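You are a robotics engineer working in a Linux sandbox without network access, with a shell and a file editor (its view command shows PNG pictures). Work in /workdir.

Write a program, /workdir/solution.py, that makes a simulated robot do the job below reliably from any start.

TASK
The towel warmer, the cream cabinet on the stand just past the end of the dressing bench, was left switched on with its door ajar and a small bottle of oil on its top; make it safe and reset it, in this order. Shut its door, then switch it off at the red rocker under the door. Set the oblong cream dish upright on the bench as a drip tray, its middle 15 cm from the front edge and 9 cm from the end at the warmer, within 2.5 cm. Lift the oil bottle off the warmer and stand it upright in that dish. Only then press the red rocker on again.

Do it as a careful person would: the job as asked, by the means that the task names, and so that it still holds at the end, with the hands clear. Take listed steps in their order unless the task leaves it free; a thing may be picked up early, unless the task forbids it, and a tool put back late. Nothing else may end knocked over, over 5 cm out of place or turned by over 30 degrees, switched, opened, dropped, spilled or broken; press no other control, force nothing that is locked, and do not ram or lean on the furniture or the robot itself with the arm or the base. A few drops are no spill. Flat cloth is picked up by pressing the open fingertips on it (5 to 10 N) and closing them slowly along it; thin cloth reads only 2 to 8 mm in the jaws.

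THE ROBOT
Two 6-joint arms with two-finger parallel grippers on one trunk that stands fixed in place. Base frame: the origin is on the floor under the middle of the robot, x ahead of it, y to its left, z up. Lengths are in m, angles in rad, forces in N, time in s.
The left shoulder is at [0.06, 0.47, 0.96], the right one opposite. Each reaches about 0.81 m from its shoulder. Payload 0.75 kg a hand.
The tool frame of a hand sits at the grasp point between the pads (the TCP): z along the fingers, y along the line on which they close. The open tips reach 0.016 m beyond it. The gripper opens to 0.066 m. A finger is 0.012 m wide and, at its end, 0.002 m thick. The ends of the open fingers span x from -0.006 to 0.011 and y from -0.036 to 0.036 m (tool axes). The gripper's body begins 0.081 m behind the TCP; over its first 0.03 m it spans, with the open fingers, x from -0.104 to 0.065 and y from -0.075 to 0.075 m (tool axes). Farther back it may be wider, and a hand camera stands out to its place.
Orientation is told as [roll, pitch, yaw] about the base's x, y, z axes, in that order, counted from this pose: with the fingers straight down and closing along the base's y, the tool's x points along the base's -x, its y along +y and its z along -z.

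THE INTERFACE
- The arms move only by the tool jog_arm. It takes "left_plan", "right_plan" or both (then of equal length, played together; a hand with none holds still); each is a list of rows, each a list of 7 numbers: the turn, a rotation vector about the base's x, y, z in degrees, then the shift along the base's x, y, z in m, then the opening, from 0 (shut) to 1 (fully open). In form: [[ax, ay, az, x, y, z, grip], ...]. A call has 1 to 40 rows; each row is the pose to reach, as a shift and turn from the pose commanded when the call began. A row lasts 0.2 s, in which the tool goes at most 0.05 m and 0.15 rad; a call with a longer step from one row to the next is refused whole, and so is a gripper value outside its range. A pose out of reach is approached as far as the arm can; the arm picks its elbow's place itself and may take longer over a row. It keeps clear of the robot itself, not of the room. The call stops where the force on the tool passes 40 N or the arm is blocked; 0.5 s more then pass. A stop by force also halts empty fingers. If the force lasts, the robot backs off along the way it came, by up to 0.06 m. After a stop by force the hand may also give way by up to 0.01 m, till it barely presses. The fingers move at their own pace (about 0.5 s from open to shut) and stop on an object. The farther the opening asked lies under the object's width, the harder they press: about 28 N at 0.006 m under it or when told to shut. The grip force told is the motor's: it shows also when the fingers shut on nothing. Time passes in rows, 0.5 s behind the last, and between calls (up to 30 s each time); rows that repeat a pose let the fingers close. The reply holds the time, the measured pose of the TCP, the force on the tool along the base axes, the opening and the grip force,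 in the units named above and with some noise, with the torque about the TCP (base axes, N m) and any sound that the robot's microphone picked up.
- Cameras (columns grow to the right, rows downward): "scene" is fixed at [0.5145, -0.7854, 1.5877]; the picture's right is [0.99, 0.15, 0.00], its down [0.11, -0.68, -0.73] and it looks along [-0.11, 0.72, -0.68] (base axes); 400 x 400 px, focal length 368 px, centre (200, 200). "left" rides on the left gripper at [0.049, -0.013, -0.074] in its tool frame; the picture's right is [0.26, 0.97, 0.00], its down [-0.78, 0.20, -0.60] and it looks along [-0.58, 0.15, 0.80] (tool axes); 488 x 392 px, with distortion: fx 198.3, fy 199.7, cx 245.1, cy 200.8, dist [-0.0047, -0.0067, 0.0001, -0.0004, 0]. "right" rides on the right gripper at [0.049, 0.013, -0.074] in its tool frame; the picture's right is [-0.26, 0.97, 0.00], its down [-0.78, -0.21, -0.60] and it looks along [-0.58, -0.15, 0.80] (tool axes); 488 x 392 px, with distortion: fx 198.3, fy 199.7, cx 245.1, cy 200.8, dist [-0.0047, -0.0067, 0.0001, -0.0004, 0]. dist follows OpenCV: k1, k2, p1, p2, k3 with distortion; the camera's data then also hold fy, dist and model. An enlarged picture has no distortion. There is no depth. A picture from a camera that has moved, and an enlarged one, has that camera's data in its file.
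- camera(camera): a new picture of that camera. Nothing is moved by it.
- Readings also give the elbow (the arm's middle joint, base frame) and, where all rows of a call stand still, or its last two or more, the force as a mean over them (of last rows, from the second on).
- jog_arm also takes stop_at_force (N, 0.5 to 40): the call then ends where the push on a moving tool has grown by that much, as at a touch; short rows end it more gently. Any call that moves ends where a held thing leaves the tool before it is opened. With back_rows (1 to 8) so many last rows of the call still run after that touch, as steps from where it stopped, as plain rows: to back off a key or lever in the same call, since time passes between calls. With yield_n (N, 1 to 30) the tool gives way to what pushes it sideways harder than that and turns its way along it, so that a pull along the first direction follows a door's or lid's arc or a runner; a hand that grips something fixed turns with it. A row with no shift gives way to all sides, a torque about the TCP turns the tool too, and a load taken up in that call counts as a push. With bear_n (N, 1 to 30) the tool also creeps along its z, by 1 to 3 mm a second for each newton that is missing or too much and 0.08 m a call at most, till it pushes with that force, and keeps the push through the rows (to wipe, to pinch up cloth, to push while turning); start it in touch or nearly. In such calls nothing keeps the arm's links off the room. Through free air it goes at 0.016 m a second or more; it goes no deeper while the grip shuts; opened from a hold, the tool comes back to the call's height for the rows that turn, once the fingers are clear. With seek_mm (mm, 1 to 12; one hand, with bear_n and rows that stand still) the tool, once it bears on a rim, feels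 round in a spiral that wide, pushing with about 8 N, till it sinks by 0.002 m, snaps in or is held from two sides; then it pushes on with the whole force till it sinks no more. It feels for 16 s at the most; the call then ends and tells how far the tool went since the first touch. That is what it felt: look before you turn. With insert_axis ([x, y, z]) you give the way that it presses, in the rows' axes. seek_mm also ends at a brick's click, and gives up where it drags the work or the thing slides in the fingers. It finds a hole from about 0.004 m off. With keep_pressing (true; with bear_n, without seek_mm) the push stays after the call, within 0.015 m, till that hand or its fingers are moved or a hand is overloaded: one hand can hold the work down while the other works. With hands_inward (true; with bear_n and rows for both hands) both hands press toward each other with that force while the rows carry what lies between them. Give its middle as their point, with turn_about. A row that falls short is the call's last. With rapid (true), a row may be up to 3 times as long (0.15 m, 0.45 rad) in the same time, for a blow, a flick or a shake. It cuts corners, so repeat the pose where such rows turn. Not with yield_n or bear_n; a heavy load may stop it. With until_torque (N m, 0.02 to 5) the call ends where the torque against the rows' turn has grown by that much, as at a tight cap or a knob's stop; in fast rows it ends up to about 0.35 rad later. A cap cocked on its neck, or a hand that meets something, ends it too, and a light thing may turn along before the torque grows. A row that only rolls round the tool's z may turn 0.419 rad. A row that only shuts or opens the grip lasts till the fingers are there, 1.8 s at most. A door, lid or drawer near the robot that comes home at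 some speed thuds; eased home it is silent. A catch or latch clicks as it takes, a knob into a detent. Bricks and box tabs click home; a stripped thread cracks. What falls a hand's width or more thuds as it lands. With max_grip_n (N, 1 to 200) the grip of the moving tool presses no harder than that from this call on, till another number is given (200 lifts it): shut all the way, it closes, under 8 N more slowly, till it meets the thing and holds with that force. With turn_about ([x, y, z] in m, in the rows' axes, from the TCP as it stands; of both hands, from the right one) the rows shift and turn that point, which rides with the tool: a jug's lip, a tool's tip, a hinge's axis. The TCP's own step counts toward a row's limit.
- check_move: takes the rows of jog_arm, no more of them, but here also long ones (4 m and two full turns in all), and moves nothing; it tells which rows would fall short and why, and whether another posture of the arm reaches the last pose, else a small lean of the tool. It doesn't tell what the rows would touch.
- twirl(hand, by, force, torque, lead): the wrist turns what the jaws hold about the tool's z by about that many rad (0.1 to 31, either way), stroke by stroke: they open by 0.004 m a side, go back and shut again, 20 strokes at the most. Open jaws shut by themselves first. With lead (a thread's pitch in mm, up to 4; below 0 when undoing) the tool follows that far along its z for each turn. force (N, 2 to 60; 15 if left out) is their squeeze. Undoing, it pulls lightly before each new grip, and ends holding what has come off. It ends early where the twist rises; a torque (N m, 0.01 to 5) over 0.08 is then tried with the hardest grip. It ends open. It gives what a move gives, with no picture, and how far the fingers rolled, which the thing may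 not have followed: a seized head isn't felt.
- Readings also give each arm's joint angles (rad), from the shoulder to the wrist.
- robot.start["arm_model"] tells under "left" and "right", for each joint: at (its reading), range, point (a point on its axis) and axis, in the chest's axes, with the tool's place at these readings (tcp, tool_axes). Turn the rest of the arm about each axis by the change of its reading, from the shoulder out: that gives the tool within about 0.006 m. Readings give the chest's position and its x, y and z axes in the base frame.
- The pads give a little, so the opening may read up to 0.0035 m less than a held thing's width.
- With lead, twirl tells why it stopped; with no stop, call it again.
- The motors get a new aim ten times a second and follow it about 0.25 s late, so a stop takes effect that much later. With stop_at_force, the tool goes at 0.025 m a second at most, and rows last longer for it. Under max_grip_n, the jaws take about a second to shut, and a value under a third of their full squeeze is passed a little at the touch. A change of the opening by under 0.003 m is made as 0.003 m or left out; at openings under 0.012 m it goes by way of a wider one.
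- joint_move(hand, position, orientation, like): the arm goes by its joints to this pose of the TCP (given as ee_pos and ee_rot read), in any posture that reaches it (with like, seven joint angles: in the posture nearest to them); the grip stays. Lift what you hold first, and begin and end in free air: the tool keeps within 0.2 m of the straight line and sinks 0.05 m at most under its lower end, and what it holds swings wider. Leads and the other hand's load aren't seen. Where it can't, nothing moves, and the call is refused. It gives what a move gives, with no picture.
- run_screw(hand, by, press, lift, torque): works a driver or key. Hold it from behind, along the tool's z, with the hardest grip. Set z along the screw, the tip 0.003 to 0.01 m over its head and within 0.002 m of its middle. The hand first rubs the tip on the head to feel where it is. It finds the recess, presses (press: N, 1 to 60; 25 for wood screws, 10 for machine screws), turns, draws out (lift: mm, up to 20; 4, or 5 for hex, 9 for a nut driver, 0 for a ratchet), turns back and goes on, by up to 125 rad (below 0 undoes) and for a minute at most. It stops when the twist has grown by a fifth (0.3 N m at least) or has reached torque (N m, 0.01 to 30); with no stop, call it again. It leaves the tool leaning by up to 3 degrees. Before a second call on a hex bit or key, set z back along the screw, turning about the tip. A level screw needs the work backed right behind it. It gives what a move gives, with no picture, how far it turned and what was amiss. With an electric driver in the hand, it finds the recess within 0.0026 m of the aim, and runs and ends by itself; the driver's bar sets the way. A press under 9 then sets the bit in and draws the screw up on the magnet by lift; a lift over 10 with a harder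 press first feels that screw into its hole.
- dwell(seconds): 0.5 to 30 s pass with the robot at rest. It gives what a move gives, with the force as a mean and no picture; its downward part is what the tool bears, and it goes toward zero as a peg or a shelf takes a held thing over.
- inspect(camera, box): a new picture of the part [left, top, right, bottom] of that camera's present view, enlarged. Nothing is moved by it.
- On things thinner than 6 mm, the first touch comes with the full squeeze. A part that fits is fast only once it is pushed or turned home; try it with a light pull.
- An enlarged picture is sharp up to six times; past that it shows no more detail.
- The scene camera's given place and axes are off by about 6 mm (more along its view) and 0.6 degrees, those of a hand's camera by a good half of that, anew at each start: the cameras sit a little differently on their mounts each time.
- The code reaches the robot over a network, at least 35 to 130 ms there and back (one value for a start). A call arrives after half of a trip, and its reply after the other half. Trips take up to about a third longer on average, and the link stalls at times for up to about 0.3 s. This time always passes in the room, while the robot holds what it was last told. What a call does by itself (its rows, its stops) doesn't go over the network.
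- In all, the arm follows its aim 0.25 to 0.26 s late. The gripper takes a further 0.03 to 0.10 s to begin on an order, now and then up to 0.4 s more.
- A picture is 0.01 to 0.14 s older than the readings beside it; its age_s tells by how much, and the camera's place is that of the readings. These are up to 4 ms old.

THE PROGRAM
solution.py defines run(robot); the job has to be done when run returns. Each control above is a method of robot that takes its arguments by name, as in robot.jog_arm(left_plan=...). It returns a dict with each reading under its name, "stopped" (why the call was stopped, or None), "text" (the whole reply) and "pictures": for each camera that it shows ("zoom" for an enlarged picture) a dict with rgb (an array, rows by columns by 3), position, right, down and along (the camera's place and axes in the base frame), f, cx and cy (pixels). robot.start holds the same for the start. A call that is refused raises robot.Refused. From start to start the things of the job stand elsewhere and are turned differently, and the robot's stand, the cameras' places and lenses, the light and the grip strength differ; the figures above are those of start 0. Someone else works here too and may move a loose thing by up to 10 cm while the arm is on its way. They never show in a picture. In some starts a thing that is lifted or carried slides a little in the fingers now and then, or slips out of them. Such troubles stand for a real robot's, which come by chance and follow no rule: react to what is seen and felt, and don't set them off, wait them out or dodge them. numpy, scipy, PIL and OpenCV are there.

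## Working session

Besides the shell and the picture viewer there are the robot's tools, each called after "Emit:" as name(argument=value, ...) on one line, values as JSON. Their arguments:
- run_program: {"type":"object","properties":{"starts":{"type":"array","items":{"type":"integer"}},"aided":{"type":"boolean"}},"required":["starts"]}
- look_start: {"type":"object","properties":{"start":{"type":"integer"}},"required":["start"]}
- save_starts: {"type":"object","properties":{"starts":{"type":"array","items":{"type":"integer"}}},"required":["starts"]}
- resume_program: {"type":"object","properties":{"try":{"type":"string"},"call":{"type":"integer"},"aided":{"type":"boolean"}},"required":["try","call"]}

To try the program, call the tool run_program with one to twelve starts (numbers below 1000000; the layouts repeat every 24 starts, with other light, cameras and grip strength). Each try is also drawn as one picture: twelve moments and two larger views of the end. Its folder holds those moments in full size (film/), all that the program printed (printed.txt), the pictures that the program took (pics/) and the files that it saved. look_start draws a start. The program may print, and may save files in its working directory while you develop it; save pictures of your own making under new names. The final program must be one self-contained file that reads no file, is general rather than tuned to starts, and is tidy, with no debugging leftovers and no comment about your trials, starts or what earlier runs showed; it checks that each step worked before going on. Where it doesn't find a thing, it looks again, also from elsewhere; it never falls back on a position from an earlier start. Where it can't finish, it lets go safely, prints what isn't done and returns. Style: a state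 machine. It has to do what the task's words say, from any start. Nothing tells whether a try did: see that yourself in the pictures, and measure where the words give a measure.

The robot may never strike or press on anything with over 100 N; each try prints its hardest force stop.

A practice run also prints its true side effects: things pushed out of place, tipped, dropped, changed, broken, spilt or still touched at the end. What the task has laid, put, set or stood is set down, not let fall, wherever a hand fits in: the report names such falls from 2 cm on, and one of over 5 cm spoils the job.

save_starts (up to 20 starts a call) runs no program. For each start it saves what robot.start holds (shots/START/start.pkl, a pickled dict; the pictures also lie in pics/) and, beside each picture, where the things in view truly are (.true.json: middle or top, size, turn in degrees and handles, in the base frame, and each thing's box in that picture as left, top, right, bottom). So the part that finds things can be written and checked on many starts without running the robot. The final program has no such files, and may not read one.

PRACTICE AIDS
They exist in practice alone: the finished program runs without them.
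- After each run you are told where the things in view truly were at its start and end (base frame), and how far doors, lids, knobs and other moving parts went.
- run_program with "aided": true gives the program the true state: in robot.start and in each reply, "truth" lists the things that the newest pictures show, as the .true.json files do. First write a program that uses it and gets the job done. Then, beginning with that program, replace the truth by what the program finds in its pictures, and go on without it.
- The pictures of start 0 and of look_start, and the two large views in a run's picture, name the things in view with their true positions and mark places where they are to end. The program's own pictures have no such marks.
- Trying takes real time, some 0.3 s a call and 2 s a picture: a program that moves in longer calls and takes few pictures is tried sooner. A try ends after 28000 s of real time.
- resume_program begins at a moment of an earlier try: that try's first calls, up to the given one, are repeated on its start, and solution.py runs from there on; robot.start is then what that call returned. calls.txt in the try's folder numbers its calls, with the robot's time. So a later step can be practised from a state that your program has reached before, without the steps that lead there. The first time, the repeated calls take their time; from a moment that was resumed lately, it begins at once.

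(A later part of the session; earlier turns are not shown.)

```bash
cd /workdir && sed -n 1060,1490p solution.py
```

```text
    def let_go(self):
        self.arm.grip(self.opening, 8)
        self.hold = None
        self.arm.back_off(0.07)

    def lower(self, foot):
        self.touch_down(foot)
        self.let_go()

    def put_back(self):
        """Returns a held thing along the way it came."""
        self.check_grip()
        for foot in reversed(self.trail):
            self.arm.glide(*self.carrying(foot))
        self.lower(self.taken.pos)


class DishErrand(Errand):
    """The dish is pinched by its long wall on the right, the hand banked to that wall's flare."""

    name, opening, widths, sure = "dish", 0.45, (0.0015, 0.01), 0.42
    find = staticmethod(find_dish)

    def __init__(self, arm, goal, yaw):
        super().__init__(arm)
        self.goal, self.yaw = goal, yaw

    @staticmethod
    def fit(view, pos, axes, lean, narrow=False):
        return fit_dish(view, pos, axes, [0.008, 0.008, 0.004, lean, lean, 0.1], narrow)

    def in_hand(self, pos, axes):
        view, (tcp, tool) = self.arm.look(), self.arm.pose
        swings = turn(np.outer([0.0, 0.09, -0.09, 0.18, -0.18, 0.3, -0.3], tool[:, 1]))
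        fits = [self.fit(view, tcp + swing @ (pos - tcp) - slide * UP, swing @ axes, 0.1)
                for slide, swing in itertools.product((0.0, 0.01, 0.02), swings)]
        best = max(fits, key=lambda seen: seen.fit.hits.sum())
        return best if best.support > 0.45 else None

    def viewpoint(self, foot, farther, aside):
        return self.arm.bringing(in_sight(0.22 + farther) + aside * EY, foot, np.radians(58))

    @staticmethod
    def pinch(foot, yaw, tilt):
        wall = foot + spin(yaw) @ [0.0, 0.0035 - DISH_HALF[1], DISH_HEIGHT - 0.008]
        axes = attitude(yaw, tilt, np.radians(17))
        return wall - axes @ [0.003, 0.0, 0.009], axes

    def grasp(self, seen):
        yaw = self.yaw + (seen.yaw - self.yaw + np.pi / 2) % np.pi - np.pi / 2
        ends = ((seen.pos + self.LIFT * UP, yaw), (self.goal + self.LIFT * UP, self.yaw))
        tilt = self.arm.steepest(lambda tilt: [self.pinch(*end, tilt) for end in ends], 68, 34)
        if tilt is None:
            raise Trouble("the dish is out of reach")
        return self.pinch(seen.pos, yaw, tilt)

    def carrying(self, foot):
        half_turns = round((np.arctan2(*self.held()[1][1::-1, 0]) - self.yaw) / np.pi)
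        axes = spin(self.yaw + np.pi * half_turns) @ self.hold[1].T
        return foot - axes @ self.hold[0], axes


class BottleErrand(Errand):
    """The bottle is held low on its cap, which leaves it room to slide; the fingers tilt that far below level."""

    name, opening, widths, sure = "bottle", 1.0, (0.012, 0.03), 0.72
    PADS = np.array([0.002, 0.0, 0.002])
    find = staticmethod(find_bottle)

    def __init__(self, arm, tilt):
        super().__init__(arm)
        self.tilt = tilt

    @staticmethod
    def fit(view, pos, axes, lean, narrow=False):
        return fit_bottle(view, pos, axes, [0.005, 0.005, 0.005, lean, lean], narrow)

    def in_hand(self, foot, axes):
        view, (tcp, tool) = self.arm.zoom(foot + 0.045 * axes[:, 2], 0.055), self.arm.pose
        return match_bottle(self.taken, view, tcp + tool @ self.first_hold[0], tool @ self.first_hold[1], tool[:, 1])

    def look_past(self):
        """A picture with the held bottle left out."""
        view, (foot, axes) = self.arm.look(), self.held()
        view.hide(bottle_wire(view, foot, axes[:, 2]).points)
        return view

    def viewpoint(self, foot, farther, aside):
        return self.arm.bringing(in_sight(0.19 + farther) + aside * EY, foot + 0.045 * UP, self.tilt)

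    def grasp(self, seen):
        return self.arm.bringing(self.PADS, cap_of(seen) - 0.009 * seen.axes[:, 2], self.tilt)

    def carrying(self, foot):
        x, y, z = self.hold[1][:, 2]
        tilt = np.clip(np.arcsin(-z), max(self.tilt - 0.25, 0.05), self.tilt + 0.25)
        return self.arm.bringing(self.hold[0], foot, tilt, np.arctan2(y, -x))


# ------------------------------------------------------------------ the job

# Places in the bench's frame and in the warmer's. Only the left arm reaches the warmer's top and
# only the right one the dish, so the bottle changes hands standing on the warmer's stand.
DISH_PLACE = (0.15, -0.09, BENCH_TOP)
ROCKER, LAMP = (0.012, -0.358, 0.834), (0.006, 0.0355, 0.0)
HANDOVER = (-0.055, -0.52, STAND_TOP)
WAY_DOWN = ((-0.085, -0.49, WARMER_TOP + 0.02), (-0.08, -0.53, 0.98), (-0.08, -0.53, 0.85))
OVER_RIM = BENCH_TOP + DISH_HEIGHT + 0.016
FINGERTIP = np.array([-0.0016, 0.0, 0.0158])
AHEAD = np.array([0.5, 0.1, 0.95])  # the middle of the space that the arms share
PRESS_TILT = np.radians(27)
STEPS = ("shut the door", "switch off", "set the dish", "stand the bottle", "switch on")


class Job:
    """The states of the job. Each returns the name of the next one or raises Trouble."""

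    def __init__(self, robot):
        self.robot = robot
        self.left, self.right = Arm(robot, "left", 0.0), Arm(robot, "right", -1.1)
        self.room = self.dish = self.bottle = self.errand = None
        self.differ = np.zeros(3)  # where the right hand sees things, less where the fixed camera does
        self.done = set()

    def scene(self):
        """The fixed camera's whole view at twice its size, with the arms out of the way."""
        self.left.park()
        self.right.park()
        plain = self.robot.camera(camera="scene")["pictures"]["scene"]
        height, width = (size // 2 for size in plain["rgb"].shape[:2])
        tiles = []
        for top, left in itertools.product((0, height), (0, width)):
            zoom = self.robot.inspect(camera="scene", box=[left, top, left + width, top + height])["pictures"]["zoom"]
            small = cv2.resize(zoom["rgb"], (width, height), interpolation=cv2.INTER_AREA)
            gain = np.median((plain["rgb"][top:top + height, left:left + width] + 1.0) / (small + 1.0), axis=(0, 1))
            tiles.append({**zoom, "rgb": zoom["rgb"] * gain})
        rgb = np.vstack([np.hstack([tile["rgb"] for tile in row]) for row in (tiles[:2], tiles[2:])])
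        view = View({**tiles[0], "rgb": np.clip(rgb, 0, 255).astype(np.uint8)})
        return view.nudged(self.room.nudge) if self.room else view

    def survey(self):
        """Finds the furniture; where the fixed camera leaves the warmer in doubt, the right hand's looks for it."""
        view = self.scene()
        room = Room(view)
        if not room.shows("cabinet", "door", "front", "end"):
            self.right.reach_out(*self.right.bringing(in_sight(0.6), AHEAD, np.radians(45)))
            room = Room(view, find_cabinet(self.right.look(learn=True)))
            self.right.park()
        if not room.shows("door", "front", "end"):
            self.left.rest, self.right.rest = self.left.rest - 0.15, self.right.rest + 0.7
            raise Trouble("the warmer and the bench are not made out")
        self.room = room
        for arm in (self.left, self.right):
            arm.room = spin(room.corner[2])
            arm.calibrate()
        return "shut the door"

    # ---- the door and the rocker

    def shut_door(self):
        arm, room = self.left, self.room

        def on_door(angle, out):
            return arm.bringing(0.016 * UP, place(room.warmer - [0, 0, angle], (-out, -0.17, 1.07)), np.radians(35))

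        arm.grip(0.0)
        arm.reach_out(*on_door(room.door, 0.05))
        arm.look(learn=True)
        arm.glide(*on_door(room.door, 0.02), pace=0.008, learn=False)
        felt_home = arm.feel(*on_door(0.0, -0.04), pace=0.005, give=0.014)
        arm.back_off(0.04)
        room.door = door_angle(self.scene(), room.warmer)
        if not felt_home or room.door > 0.045:
            raise Trouble("the door is not shut")
        self.done.add("shut the door")
        return "switch off"

    def at_rocker(self, face, offset):
        """The pose with the fingertips that far from the rocker's face, in the warmer's axes.

        Their edge is square to the front, which keeps the knuckles off the overhanging door, and the
        hand is banked away from the door's handle.
        """
        yaw = self.room.warmer[2]
        axes = attitude(yaw, PRESS_TILT, np.radians(-25))
        return face + spin(yaw) @ offset - axes @ FINGERTIP, axes

    def sight_rocker(self):
        arm, warmer = self.left, self.room.warmer
        guess = place(warmer, ROCKER)
        arm.reach_out(*arm.bringing(FINGERTIP, guess + spin(warmer[2]) @ (-0.08, 0.0, 0.04), PRESS_TILT))
        arm.look(learn=True)
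        for offset in ((-0.075, 0.012, 0.05), (-0.1, 0.04, 0.06), (-0.1, -0.015, 0.07)):
            arm.glide(*self.at_rocker(guess, offset))
            face = find_rocker(arm.look(learn=True), guess, spin(warmer[2])[:, 0])
            if face is not None:
                face = fit_rocker(arm.zoom(face, 0.035), face, warmer[2])
            if face is not None:
                return self.close_on_rocker(face)
        raise Trouble("the rocker is not found")

    def close_on_rocker(self, face):
        """Brings the hand just before the rocker; returns where its face shows from there.

        That also tells the warmer's place better than the distant fixed camera does.
        """
        self.left.glide(*self.at_rocker(face, (-0.055, 0.012, 0.043)))
        self.left.settle(*self.at_rocker(face, (-0.04, 0.008, 0.036)), pace=0.008)
        face = fit_rocker(self.left.zoom(face, 0.03), face, self.room.warmer[2])
        if face is None:
            raise Trouble("the rocker does not show from close by")
        self.room.warmer[:2] += (face - place(self.room.warmer, ROCKER))[:2]
        return face

    def switch(self, on):
        """Presses the rocker, its left half for on and its right half for off, till the lamp agrees."""
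        arm = self.left
        arm.grip(0.0)
        face = self.sight_rocker()
        for aside in np.array([0.0058, 0.0078, 0.0038, 0.0098]) * (1 if on else -1):
            for gap in (0.022, 0.009):
                arm.glide(*self.at_rocker(face, (-gap, aside, 0.003)), pace=0.006)
            arm.feel(*self.at_rocker(face, (0.016, aside, 0.003)), pace=0.0015, give=0.006)
            arm.glide(*self.at_rocker(face, (-0.03, aside, 0.003)), pace=0.008, learn=False)
            face = self.close_on_rocker(face)
            lamp = face + spin(self.room.warmer[2]) @ LAMP
            if lamp_lit(arm.zoom(lamp, 0.018), lamp) is on:
                return
        raise Trouble("the lamp does not show the warmer " + ("on" if on else "off"))

    def switch_off(self):
        self.switch(False)
        self.done.add("switch off")
        return "take stock"

    def switch_on(self):
        self.switch(True)
        self.done.add("switch on")
        return "look over"

    # ---- the dish and the bottle

    def dish_errand(self):
        return DishErrand(self.right, place(self.room.corner, DISH_PLACE), self.room.corner[2])

    def bottle_errand(self, arm, *feet):
        """An errand in which that arm reaches the bottle at all these places, or None.

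        The right hand comes steeply over the bench, the left one flatly onto the warmer's top.
        """
        def poses(tilt):
            return [arm.bringing(np.zeros(3), np.array([*foot[:2], max(foot[2] + 0.02, OVER_RIM) + CAP_MIDDLE]), tilt)
                    for foot in feet]

        tilt = arm.steepest(poses, *((54, 40) if arm is self.right else (13, 8)))
        return None if tilt is None else BottleErrand(arm, tilt)

    def locate_dish(self, view):
        corner = self.room.corner
        dish = find_dish(view, place(corner, (0.17, -0.25, 0.0)), (0.17, 0.25))
        for spot in (DISH_PLACE, (0.15, -0.25, BENCH_TOP), (0.15, -0.42, BENCH_TOP)):
            dish = dish or self.dish_errand().go_and_see(place(corner, spot))
        if dish is None:
            raise Trouble("the dish is not found")
        return dish

    def locate_bottle(self, view):
        """One picture does not tell the bottle's height, so each surface is searched within its own bounds."""
        warmer, corner = self.room.warmer, self.room.corner
        in_dish = np.array([*self.dish.pos[:2], BENCH_TOP + RIB_TOP])
        bottle = None
        for foot, span in ((place(warmer, (0.155, -0.205, WARMER_TOP)), (0.16, 0.21)),
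                           (place(warmer, (0.02, -0.49, STAND_TOP)), (0.125, 0.075)), (in_dish, 0.04),
                           (place(corner, (0.14, -0.14, BENCH_TOP)), 0.14)):
            bottle = bottle or find_bottle(view, foot, span)
        for arm, foot, span in ((self.right, in_dish + self.differ, 0.04), (self.right, place(warmer, HANDOVER), 0.05),
                                (self.left, place(warmer, (0.06, -0.3, WARMER_TOP)), 0.13)):
            errand = self.bottle_errand(arm, foot)
            if errand and not bottle:
                bottle = errand.go_and_see(foot, span)
                arm.park()
        if bottle is None:
            raise Trouble("the bottle is not found standing")
        return bottle

    def take_stock(self):
        """Looks where the dish and the bottle stand, and chooses the next step from that."""
        self.done -= {"set the dish", "stand the bottle"}
        view, goal = self.scene(), place(self.room.corner, DISH_PLACE)
        self.dish = self.locate_dish(view)
        if apart(self.dish.pos, goal) < 0.02:
            self.done.add("set the dish")
        self.bottle = self.locate_bottle(view)
        inside = (np.abs((self.bottle.pos - self.dish.pos) @ self.dish.axes) < [0.04, 0.025, 0.03]).all()
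        if apart(self.dish.pos, goal) > (0.02 if inside else 0.014):
            return "empty the dish" if inside else "set the dish"
        if inside and self.bottle.tilt < 0.095:
            self.done.add("stand the bottle")
            return "switch on"
        near = self.bottle.pos[2] < 1.0 and self.bottle_errand(self.right, self.bottle.pos)
        return "stand the bottle" if near else "fetch the bottle"

    def look_over(self):
        """Ends the job, unless something was moved meanwhile; then the warmer goes off again first."""
        view, before = self.scene(), (self.dish, self.bottle)
        now = (self.locate_dish(view), self.locate_bottle(view))
        if all(apart(new.pos, old.pos) < 0.015 for new, old in zip(now, before)):
            return "withdraw"
        self.done -= {"set the dish", "stand the bottle", "switch on"}
        return "switch off"

    def start(self, errand, guess):
        """Begins an errand; returns its thing as the hand camera sees it."""
        if errand is None:
            raise Trouble("the place is out of reach")
        self.errand = errand
        seen = errand.go_and_see(guess)
        if seen is None:
            raise Trouble(f"the hand camera does not find the {errand.name}")
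        return seen

    def set_dish(self):
        errand = self.dish_errand()
        dish = self.start(errand, self.dish.pos + self.differ)
        if apart(dish.pos, self.dish.pos) < 0.035:
            self.differ = (dish.pos - self.dish.pos) * [1, 1, 0]
        goal = np.array([*(errand.goal + self.differ)[:2], dish.pos[2]])
        errand.pick(dish)
        errand.carry(goal + errand.LIFT * UP, 0.01)
        errand.lower(goal)
        return "take stock"

    def fetch_bottle(self):
        errand, warmer = self.bottle_errand(self.left, self.bottle.pos), self.room.warmer
        bottle = self.start(errand, self.bottle.pos)
        errand.pick(bottle)
        for spot in WAY_DOWN:
            if spot[2] < bottle.pos[2] + 0.07:
                errand.carry(place(warmer, spot))
        errand.carry(place(warmer, HANDOVER) + 0.025 * UP, 0.01)
        errand.lower(place(warmer, HANDOVER))
        return "take stock"

    def lift_over_dish(self, target):
        """Takes the bottle with the right hand and lifts it higher than the dish's rim."""
        errand = self.bottle_errand(self.right, self.bottle.pos, target)
        bottle = self.start(errand, self.bottle.pos + self.differ)
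        errand.pick(bottle)
        errand.carry(np.array([*errand.taken.pos[:2], OVER_RIM]))
        return errand

    def stand_bottle(self):
        """The bottle stands upright only midway between two of the dish's ribs, so that is checked at touch."""
        errand, guess = self.lift_over_dish(self.dish.pos), self.dish.pos + self.differ
        beside = guess + spin(self.right.bearing(guess)) @ [-0.04, 0.07, 0.0]
        errand.carry(np.array([*beside[:2], OVER_RIM]))
        dish = find_dish(errand.look_past(), guess, 0.03)
        if dish is None or apart(dish.pos, guess) > 0.022:
            raise Trouble("the dish is not at its place")
        errand.carry(np.array([*dish.pos[:2], OVER_RIM]), 0.01)
        # Pressing down pushes the soft arm a little outward.
        dish, aside = self.dish_under(errand, dish), -0.002 * spin(self.right.bearing(dish.pos))[:, 0]
        for leeway in np.linspace(0.002, 0.0045, 6):
            errand.touch_down(dish.pos + RIB_TOP * UP + aside)
            errand.measure_hold()
            dish, (foot, axes) = self.dish_under(errand, dish), errand.held()
            miss = foot - dish.pos - RIB_TOP * UP
            if (np.abs(miss @ dish.axes) < [leeway, 0.008, 0.005]).all() and axes[2, 2] > np.cos(0.1):
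                errand.let_go()
                return "take stock"
            aside -= miss * [0.4, 0.4, 0.0]
        raise Trouble("the bottle does not come to stand between the ribs")

    @staticmethod
    def dish_under(errand, dish):
        """The dish as it shows now past the held bottle."""
        again = DishErrand.fit(errand.look_past(), dish.pos, dish.axes, 0.01)
        if again.support < 0.25 or apart(again.pos, dish.pos) > 0.008:
            raise Trouble("the dish has moved")
        return again

    def empty_dish(self):
        stand = place(self.room.warmer, HANDOVER)
        errand = self.lift_over_dish(stand)
        errand.carry(np.array([*stand[:2], OVER_RIM]))
        errand.lower(stand)
        return "take stock"

    def free_hands(self):
        """Sets down whatever is still held."""
        if self.errand and self.errand.hold:
            self.errand.put_back()

    def withdraw(self):
        self.left.park()
        self.right.park()


def run(robot):
    job = Job(robot)
    # Each state with its action, the state that follows trouble, and how often it may be entered.
    states = {
        "survey": (job.survey, "survey", 3),
        "shut the door": (job.shut_door, "shut the door", 3),
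        "switch off": (job.switch_off, "switch off", 4),
        "take stock": (job.take_stock, "take stock", 20),
        "set the dish": (job.set_dish, "take stock", 6),
        "fetch the bottle": (job.fetch_bottle, "take stock", 4),
        "stand the bottle": (job.stand_bottle, "take stock", 5),
        "empty the dish": (job.empty_dish, "take stock", 3),
        "switch on": (job.switch_on, "switch on", 4),
        "look over": (job.look_over, "look over", 3),
        "withdraw": (job.withdraw, "withdraw", 3),
    }
    state, entered, troubles = "survey", collections.Counter(), 0
    while state and entered["withdraw"] < states["withdraw"][2]:
        if entered[state] >= states[state][2] or troubles >= 4:
            state = "withdraw"
        action, after_trouble, _ = states[state]
        entered[state] += 1
        try:
            job.free_hands()
            state, troubles = action(), 0
        except (Trouble, robot.Refused, ValueError) as trouble:
            print(f"{state}: {trouble}")
            state, troubles = after_trouble, troubles + 1
    missing = [step for step in STEPS if step not in job.done]
    print("not done: " + ", ".join(missing) if missing else "done")
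```

```bash
cd /workdir && cp solution.py final_c.py && cp -r src src_v10 && md5sum solution.py
```

```text
957701d6511759a0de72787493b3d97f  solution.py
```

Emit:
run_program(starts=[152,153,154,155,156,157,158,159,160,161,162,163])

```text
start 152: the program ran to its end; ended at 272 s after 241 calls; force stops 0; side effects: none; picture: runs/042_start152/film.png
truly, at the start (base frame, m): towel warmer door middle [0.488, 0.393, 0.999], turned to 25.0 degrees (shut 0.0, open 110.0); soap dish middle [0.559, -0.288, 0.862], turned 180.0 degrees; dressing bench top top [0.84, -0.76, 0.85], turned -180.0 degrees; oil dropper bottle middle [0.63, 0.29, 1.18], turned 180.0 degrees; lid middle [0.63, 0.29, 1.214], turned -180.0 degrees
truly, at the end (base frame, m): towel warmer door middle [0.577, 0.379, 0.999], turned to 0.0 degrees (shut 0.0, open 110.0); towel warmer switch middle [0.578, 0.23, 0.834], turned to 7.0 degrees (shut -7.0, open 7.0); soap dish middle [0.603, -0.083, 0.862], turned -180.0 degrees; oil dropper bottle middle [0.602, -0.085, 0.899], turned 142.0 degrees
truly, parts that move: towel warmer door turns from 0 (shut) to 110 (open) degrees: 25 at the start, 0 to 25 on the way, 0 at the end; towel warmer switch turns from -7 (shut) to 7 (open) degrees: 7 at the start, -7 to 7 on the way, 7 at the end; bench top left drawer slides from 0 (shut) to 430 (open) mm: 0 at the start, 0 to 0 on the way, 0 at the end
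done

start 153: the program ran to its end; ended at 280 s after 241 calls; force stops 0; side effects: none; picture: runs/042_start153/film.png
truly, at the start (base frame, m): towel warmer door middle [0.538, 0.293, 0.999], turned to 25.0 degrees (shut 0.0, open 110.0); soap dish middle [0.545, -0.335, 0.862], turned -180.0 degrees; dressing bench top top [0.89, -0.86, 0.85], turned -180.0 degrees; oil dropper bottle middle [0.68, 0.19, 1.18], turned 180.0 degrees
truly, at the end (base frame, m): towel warmer door middle [0.627, 0.279, 0.999], turned to 0.0 degrees (shut 0.0, open 110.0); towel warmer switch middle [0.628, 0.13, 0.834], turned to 7.0 degrees (shut -7.0, open 7.0); soap dish middle [0.653, -0.184, 0.862], turned -180.0 degrees; oil dropper bottle middle [0.652, -0.186, 0.899], turned 145.0 degrees
truly, parts that move: towel warmer door turns from 0 (shut) to 110 (open) degrees: 25 at the start, 0 to 25 on the way, 0 at the end; towel warmer switch turns from -7 (shut) to 7 (open) degrees: 7 at the start, -7 to 7 on the way, 7 at the end; bench top left drawer slides from 0 (shut) to 430 (open) mm: 0 at the start, 0 to 0 on the way, 0 at the end
done

start 154: the program ran to its end; ended at 282 s after 242 calls; force stops 0; side effects: none; picture: runs/042_start154/film.png
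truly, at the start (base frame, m): towel warmer door middle [0.388, 0.293, 0.999], turned to 25.0 degrees (shut 0.0, open 110.0); soap dish middle [0.412, -0.208, 0.862], turned 180.0 degrees; oil dropper bottle middle [0.53, 0.19, 1.18], turned 180.0 degrees; lid middle [0.53, 0.19, 1.214], turned -180.0 degrees; rubber duck middle [0.633, -0.51, 0.888], turned -140.0 degrees
truly, at the end (base frame, m): towel warmer door middle [0.477, 0.279, 0.999], turned to 0.0 degrees (shut 0.0, open 110.0); towel warmer switch middle [0.478, 0.13, 0.834], turned to 7.0 degrees (shut -7.0, open 7.0); soap dish middle [0.502, -0.181, 0.862], turned -180.0 degrees; dressing bench top top [0.74, -0.86, 0.85], turned -180.0 degrees; oil dropper bottle middle [0.503, -0.182, 0.899], turned 138.0 degrees
truly, parts that move: towel warmer door turns from 0 (shut) to 110 (open) degrees: 25 at the start, 0 to 25 on the way, 0 at the end; towel warmer switch turns from -7 (shut) to 7 (open) degrees: 7 at the start, -7 to 7 on the way, 7 at the end; bench top left drawer slides from 0 (shut) to 430 (open) mm: 0 at the start, 0 to 0 on the way, 0 at the end
done

start 155: the program ran to its end; ended at 299 s after 264 calls; force stops 0; side effects: none; picture: runs/042_start155/film.png
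truly, at the start (base frame, m): towel warmer door middle [0.438, 0.443, 0.999], turned to 25.0 degrees (shut 0.0, open 110.0); soap dish middle [0.619, -0.302, 0.862], turned 180.0 degrees; dressing bench top top [0.79, -0.71, 0.85], turned -180.0 degrees; oil dropper bottle middle [0.58, 0.34, 1.18], turned 180.0 degrees; lid middle [0.58, 0.34, 1.214], turned -180.0 degrees
truly, at the end (base frame, m): towel warmer door middle [0.527, 0.429, 0.999], turned to 0.0 degrees (shut 0.0, open 110.0); towel warmer switch middle [0.528, 0.28, 0.834], turned to 7.0 degrees (shut -7.0, open 7.0); soap dish middle [0.549, -0.038, 0.862], turned -180.0 degrees; oil dropper bottle middle [0.548, -0.038, 0.899], turned 138.0 degrees
truly, parts that move: towel warmer door turns from 0 (shut) to 110 (open) degrees: 25 at the start, 0 to 25 on the way, 0 at the end; towel warmer switch turns from -7 (shut) to 7 (open) degrees: 7 at the start, -7 to 7 on the way, 7 at the end; bench top left drawer slides from 0 (shut) to 430 (open) mm: 0 at the start, 0 to 0 on the way, 0 at the end
set the dish: the right arm was stopped in row 2 (right hand): the held thing left the tool; the commanded pose is now the measured one
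take stock: the dish has left the fingers
done

start 156: the program ran to its end; ended at 270 s after 237 calls; force stops 0; side effects: none; picture: runs/042_start156/film.png
truly, at the start (base frame, m): towel warmer door middle [0.538, 0.343, 0.999], turned to 25.0 degrees (shut 0.0, open 110.0); soap dish middle [0.618, -0.234, 0.862], turned 180.0 degrees; dressing bench top top [0.89, -0.81, 0.85], turned -180.0 degrees; oil dropper bottle middle [0.68, 0.24, 1.18], turned 180.0 degrees; lid middle [0.68, 0.24, 1.214], turned -180.0 degrees
truly, at the end (base frame, m): towel warmer door middle [0.627, 0.329, 0.999], turned to 0.0 degrees (shut 0.0, open 110.0); towel warmer switch middle [0.628, 0.18, 0.834], turned to 7.0 degrees (shut -7.0, open 7.0); soap dish middle [0.655, -0.134, 0.862], turned 178.0 degrees; oil dropper bottle middle [0.654, -0.135, 0.899], turned 143.0 degrees
truly, parts that move: towel warmer door turns from 0 (shut) to 110 (open) degrees: 25 at the start, 0 to 25 on the way, 0 at the end; towel warmer switch turns from -7 (shut) to 7 (open) degrees: 7 at the start, -7 to 7 on the way, 7 at the end; bench top left drawer slides from 0 (shut) to 430 (open) mm: 0 at the start, 0 to 0 on the way, 0 at the end
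done

start 157: the program ran to its end; ended at 277 s after 251 calls; force stops 0; side effects: none; picture: runs/042_start157/film.png
truly, at the start (base frame, m): towel warmer door middle [0.388, 0.293, 0.999], turned to 25.0 degrees (shut 0.0, open 110.0); soap dish middle [0.458, -0.288, 0.862], turned 180.0 degrees; oil dropper bottle middle [0.53, 0.19, 1.18], turned 180.0 degrees; lid middle [0.53, 0.19, 1.214], turned -180.0 degrees
truly, at the end (base frame, m): towel warmer door middle [0.477, 0.279, 0.999], turned to 0.0 degrees (shut 0.0, open 110.0); towel warmer switch middle [0.478, 0.13, 0.834], turned to 7.0 degrees (shut -7.0, open 7.0); soap dish middle [0.509, -0.185, 0.862], turned -180.0 degrees; oil dropper bottle middle [0.509, -0.183, 0.899], turned 139.0 degrees
truly, parts that move: towel warmer door turns from 0 (shut) to 110 (open) degrees: 25 at the start, 0 to 25 on the way, 0 at the end; towel warmer switch turns from -7 (shut) to 7 (open) degrees: 7 at the start, -7 to 7 on the way, 7 at the end; bench top left drawer slides from 0 (shut) to 430 (open) mm: 0 at the start, 0 to 0 on the way, 0 at the end
done

start 158: the program ran to its end; ended at 262 s after 241 calls; force stops 0; side effects: none; picture: runs/042_start158/film.png
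truly, at the start (base frame, m): towel warmer door middle [0.438, 0.443, 0.999], turned to 25.0 degrees (shut 0.0, open 110.0); soap dish middle [0.604, -0.256, 0.862], turned 180.0 degrees; dressing bench top top [0.79, -0.71, 0.85], turned -180.0 degrees; oil dropper bottle middle [0.58, 0.34, 1.18], turned 180.0 degrees; lid middle [0.58, 0.34, 1.214], turned -180.0 degrees
truly, at the end (base frame, m): towel warmer door middle [0.527, 0.429, 0.999], turned to 0.0 degrees (shut 0.0, open 110.0); towel warmer switch middle [0.528, 0.28, 0.834], turned to 7.0 degrees (shut -7.0, open 7.0); soap dish middle [0.554, -0.033, 0.862], turned -179.0 degrees; oil dropper bottle middle [0.553, -0.035, 0.899], turned 137.0 degrees
truly, parts that move: towel warmer door turns from 0 (shut) to 110 (open) degrees: 25 at the start, 0 to 25 on the way, 0 at the end; towel warmer switch turns from -7 (shut) to 7 (open) degrees: 7 at the start, -7 to 7 on the way, 7 at the end; bench top left drawer slides from 0 (shut) to 430 (open) mm: 0 at the start, 0 to 0 on the way, 0 at the end
done

start 159: the program ran to its end; ended at 266 s after 234 calls; force stops 0; side effects: none; picture: runs/042_start159/film.png
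truly, at the start (base frame, m): towel warmer door middle [0.488, 0.393, 0.999], turned to 25.0 degrees (shut 0.0, open 110.0); soap dish middle [0.662, -0.259, 0.862], turned 180.0 degrees; dressing bench top top [0.84, -0.76, 0.85], turned -180.0 degrees; oil dropper bottle middle [0.63, 0.29, 1.18], turned 180.0 degrees; lid middle [0.63, 0.29, 1.214], turned -180.0 degrees
truly, at the end (base frame, m): towel warmer door middle [0.577, 0.379, 0.999], turned to 0.0 degrees (shut 0.0, open 110.0); towel warmer switch middle [0.578, 0.23, 0.834], turned to 7.0 degrees (shut -7.0, open 7.0); soap dish middle [0.605, -0.085, 0.862], turned -180.0 degrees; oil dropper bottle middle [0.604, -0.085, 0.899], turned 140.0 degrees
truly, parts that move: towel warmer door turns from 0 (shut) to 110 (open) degrees: 25 at the start, 0 to 25 on the way, 0 at the end; towel warmer switch turns from -7 (shut) to 7 (open) degrees: 7 at the start, -7 to 7 on the way, 7 at the end; bench top left drawer slides from 0 (shut) to 430 (open) mm: 0 at the start, 0 to 0 on the way, 0 at the end
done

start 160: the program ran to its end; ended at 274 s after 233 calls; force stops 0; side effects: none; picture: runs/042_start160/film.png
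truly, at the start (base frame, m): towel warmer door middle [0.488, 0.393, 0.999], turned to 25.0 degrees (shut 0.0, open 110.0); soap dish middle [0.564, -0.273, 0.862], turned 180.0 degrees; dressing bench top top [0.84, -0.76, 0.85], turned -180.0 degrees; oil dropper bottle middle [0.63, 0.29, 1.18], turned 180.0 degrees; lid middle [0.63, 0.29, 1.214], turned -180.0 degrees
truly, at the end (base frame, m): towel warmer door middle [0.577, 0.379, 0.999], turned to 0.0 degrees (shut 0.0, open 110.0); towel warmer switch middle [0.578, 0.23, 0.834], turned to 7.0 degrees (shut -7.0, open 7.0); soap dish middle [0.603, -0.084, 0.862], turned -180.0 degrees; oil dropper bottle middle [0.605, -0.087, 0.899], turned 138.0 degrees
truly, parts that move: towel warmer door turns from 0 (shut) to 110 (open) degrees: 25 at the start, 0 to 25 on the way, 0 at the end; towel warmer switch turns from -7 (shut) to 7 (open) degrees: 7 at the start, -7 to 7 on the way, 7 at the end; bench top left drawer slides from 0 (shut) to 430 (open) mm: 0 at the start, 0 to 0 on the way, 0 at the end
done

start 161: the program ran to its end; ended at 260 s after 234 calls; force stops 0; side effects: none; picture: runs/042_start161/film.png
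truly, at the start (base frame, m): towel warmer door middle [0.538, 0.343, 0.999], turned to 25.0 degrees (shut 0.0, open 110.0); soap dish middle [0.591, -0.193, 0.862], turned 180.0 degrees; dressing bench top top [0.89, -0.81, 0.85], turned -180.0 degrees; oil dropper bottle middle [0.68, 0.24, 1.18], turned 180.0 degrees; lid middle [0.68, 0.24, 1.214], turned -180.0 degrees
truly, at the end (base frame, m): towel warmer door middle [0.627, 0.329, 0.999], turned to 0.0 degrees (shut 0.0, open 110.0); towel warmer switch middle [0.628, 0.18, 0.834], turned to 7.0 degrees (shut -7.0, open 7.0); soap dish middle [0.654, -0.132, 0.862], turned 179.0 degrees; oil dropper bottle middle [0.655, -0.132, 0.899], turned 143.0 degrees
truly, parts that move: towel warmer door turns from 0 (shut) to 110 (open) degrees: 25 at the start, 0 to 25 on the way, 0 at the end; towel warmer switch turns from -7 (shut) to 7 (open) degrees: 7 at the start, -7 to 7 on the way, 7 at the end; bench top left drawer slides from 0 (shut) to 430 (open) mm: 0 at the start, 0 to 0 on the way, 0 at the end
done

start 162: the program ran to its end; ended at 267 s after 243 calls; force stops 0; side effects: none; picture: runs/042_start162/film.png
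truly, at the start (base frame, m): towel warmer door middle [0.438, 0.343, 0.999], turned to 25.0 degrees (shut 0.0, open 110.0); soap dish middle [0.564, -0.249, 0.862], turned 180.0 degrees; dressing bench top top [0.79, -0.81, 0.85], turned -180.0 degrees; oil dropper bottle middle [0.58, 0.24, 1.18], turned 180.0 degrees; lid middle [0.58, 0.24, 1.214], turned -180.0 degrees
truly, at the end (base frame, m): towel warmer door middle [0.527, 0.329, 0.999], turned to 0.0 degrees (shut 0.0, open 110.0); towel warmer switch middle [0.528, 0.18, 0.834], turned to 7.0 degrees (shut -7.0, open 7.0); soap dish middle [0.552, -0.133, 0.862], turned -179.0 degrees; oil dropper bottle middle [0.552, -0.133, 0.899], turned 139.0 degrees
truly, parts that move: towel warmer door turns from 0 (shut) to 110 (open) degrees: 25 at the start, 0 to 25 on the way, 0 at the end; towel warmer switch turns from -7 (shut) to 7 (open) degrees: 7 at the start, -7 to 7 on the way, 7 at the end; bench top left drawer slides from 0 (shut) to 430 (open) mm: 0 at the start, 0 to 0 on the way, 0 at the end
done

start 163: the program ran to its end; ended at 263 s after 237 calls; force stops 0; side effects: none; picture: runs/042_start163/film.png
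truly, at the start (base frame, m): towel warmer door middle [0.438, 0.343, 0.999], turned to 25.0 degrees (shut 0.0, open 110.0); soap dish middle [0.501, -0.315, 0.862], turned 180.0 degrees; dressing bench top top [0.79, -0.81, 0.85], turned -180.0 degrees; oil dropper bottle middle [0.58, 0.24, 1.18], turned 180.0 degrees; lid middle [0.58, 0.24, 1.214], turned -180.0 degrees
truly, at the end (base frame, m): towel warmer door middle [0.527, 0.329, 0.999], turned to 0.0 degrees (shut 0.0, open 110.0); towel warmer switch middle [0.528, 0.18, 0.834], turned to 7.0 degrees (shut -7.0, open 7.0); soap dish middle [0.554, -0.135, 0.862], turned -180.0 degrees; oil dropper bottle middle [0.555, -0.136, 0.899], turned 139.0 degrees
truly, parts that move: towel warmer door turns from 0 (shut) to 110 (open) degrees: 25 at the start, 0 to 25 on the way, 0 at the end; towel warmer switch turns from -7 (shut) to 7 (open) degrees: 7 at the start, -7 to 7 on the way, 7 at the end; bench top left drawer slides from 0 (shut) to 430 (open) mm: 0 at the start, 0 to 0 on the way, 0 at the end
done
```

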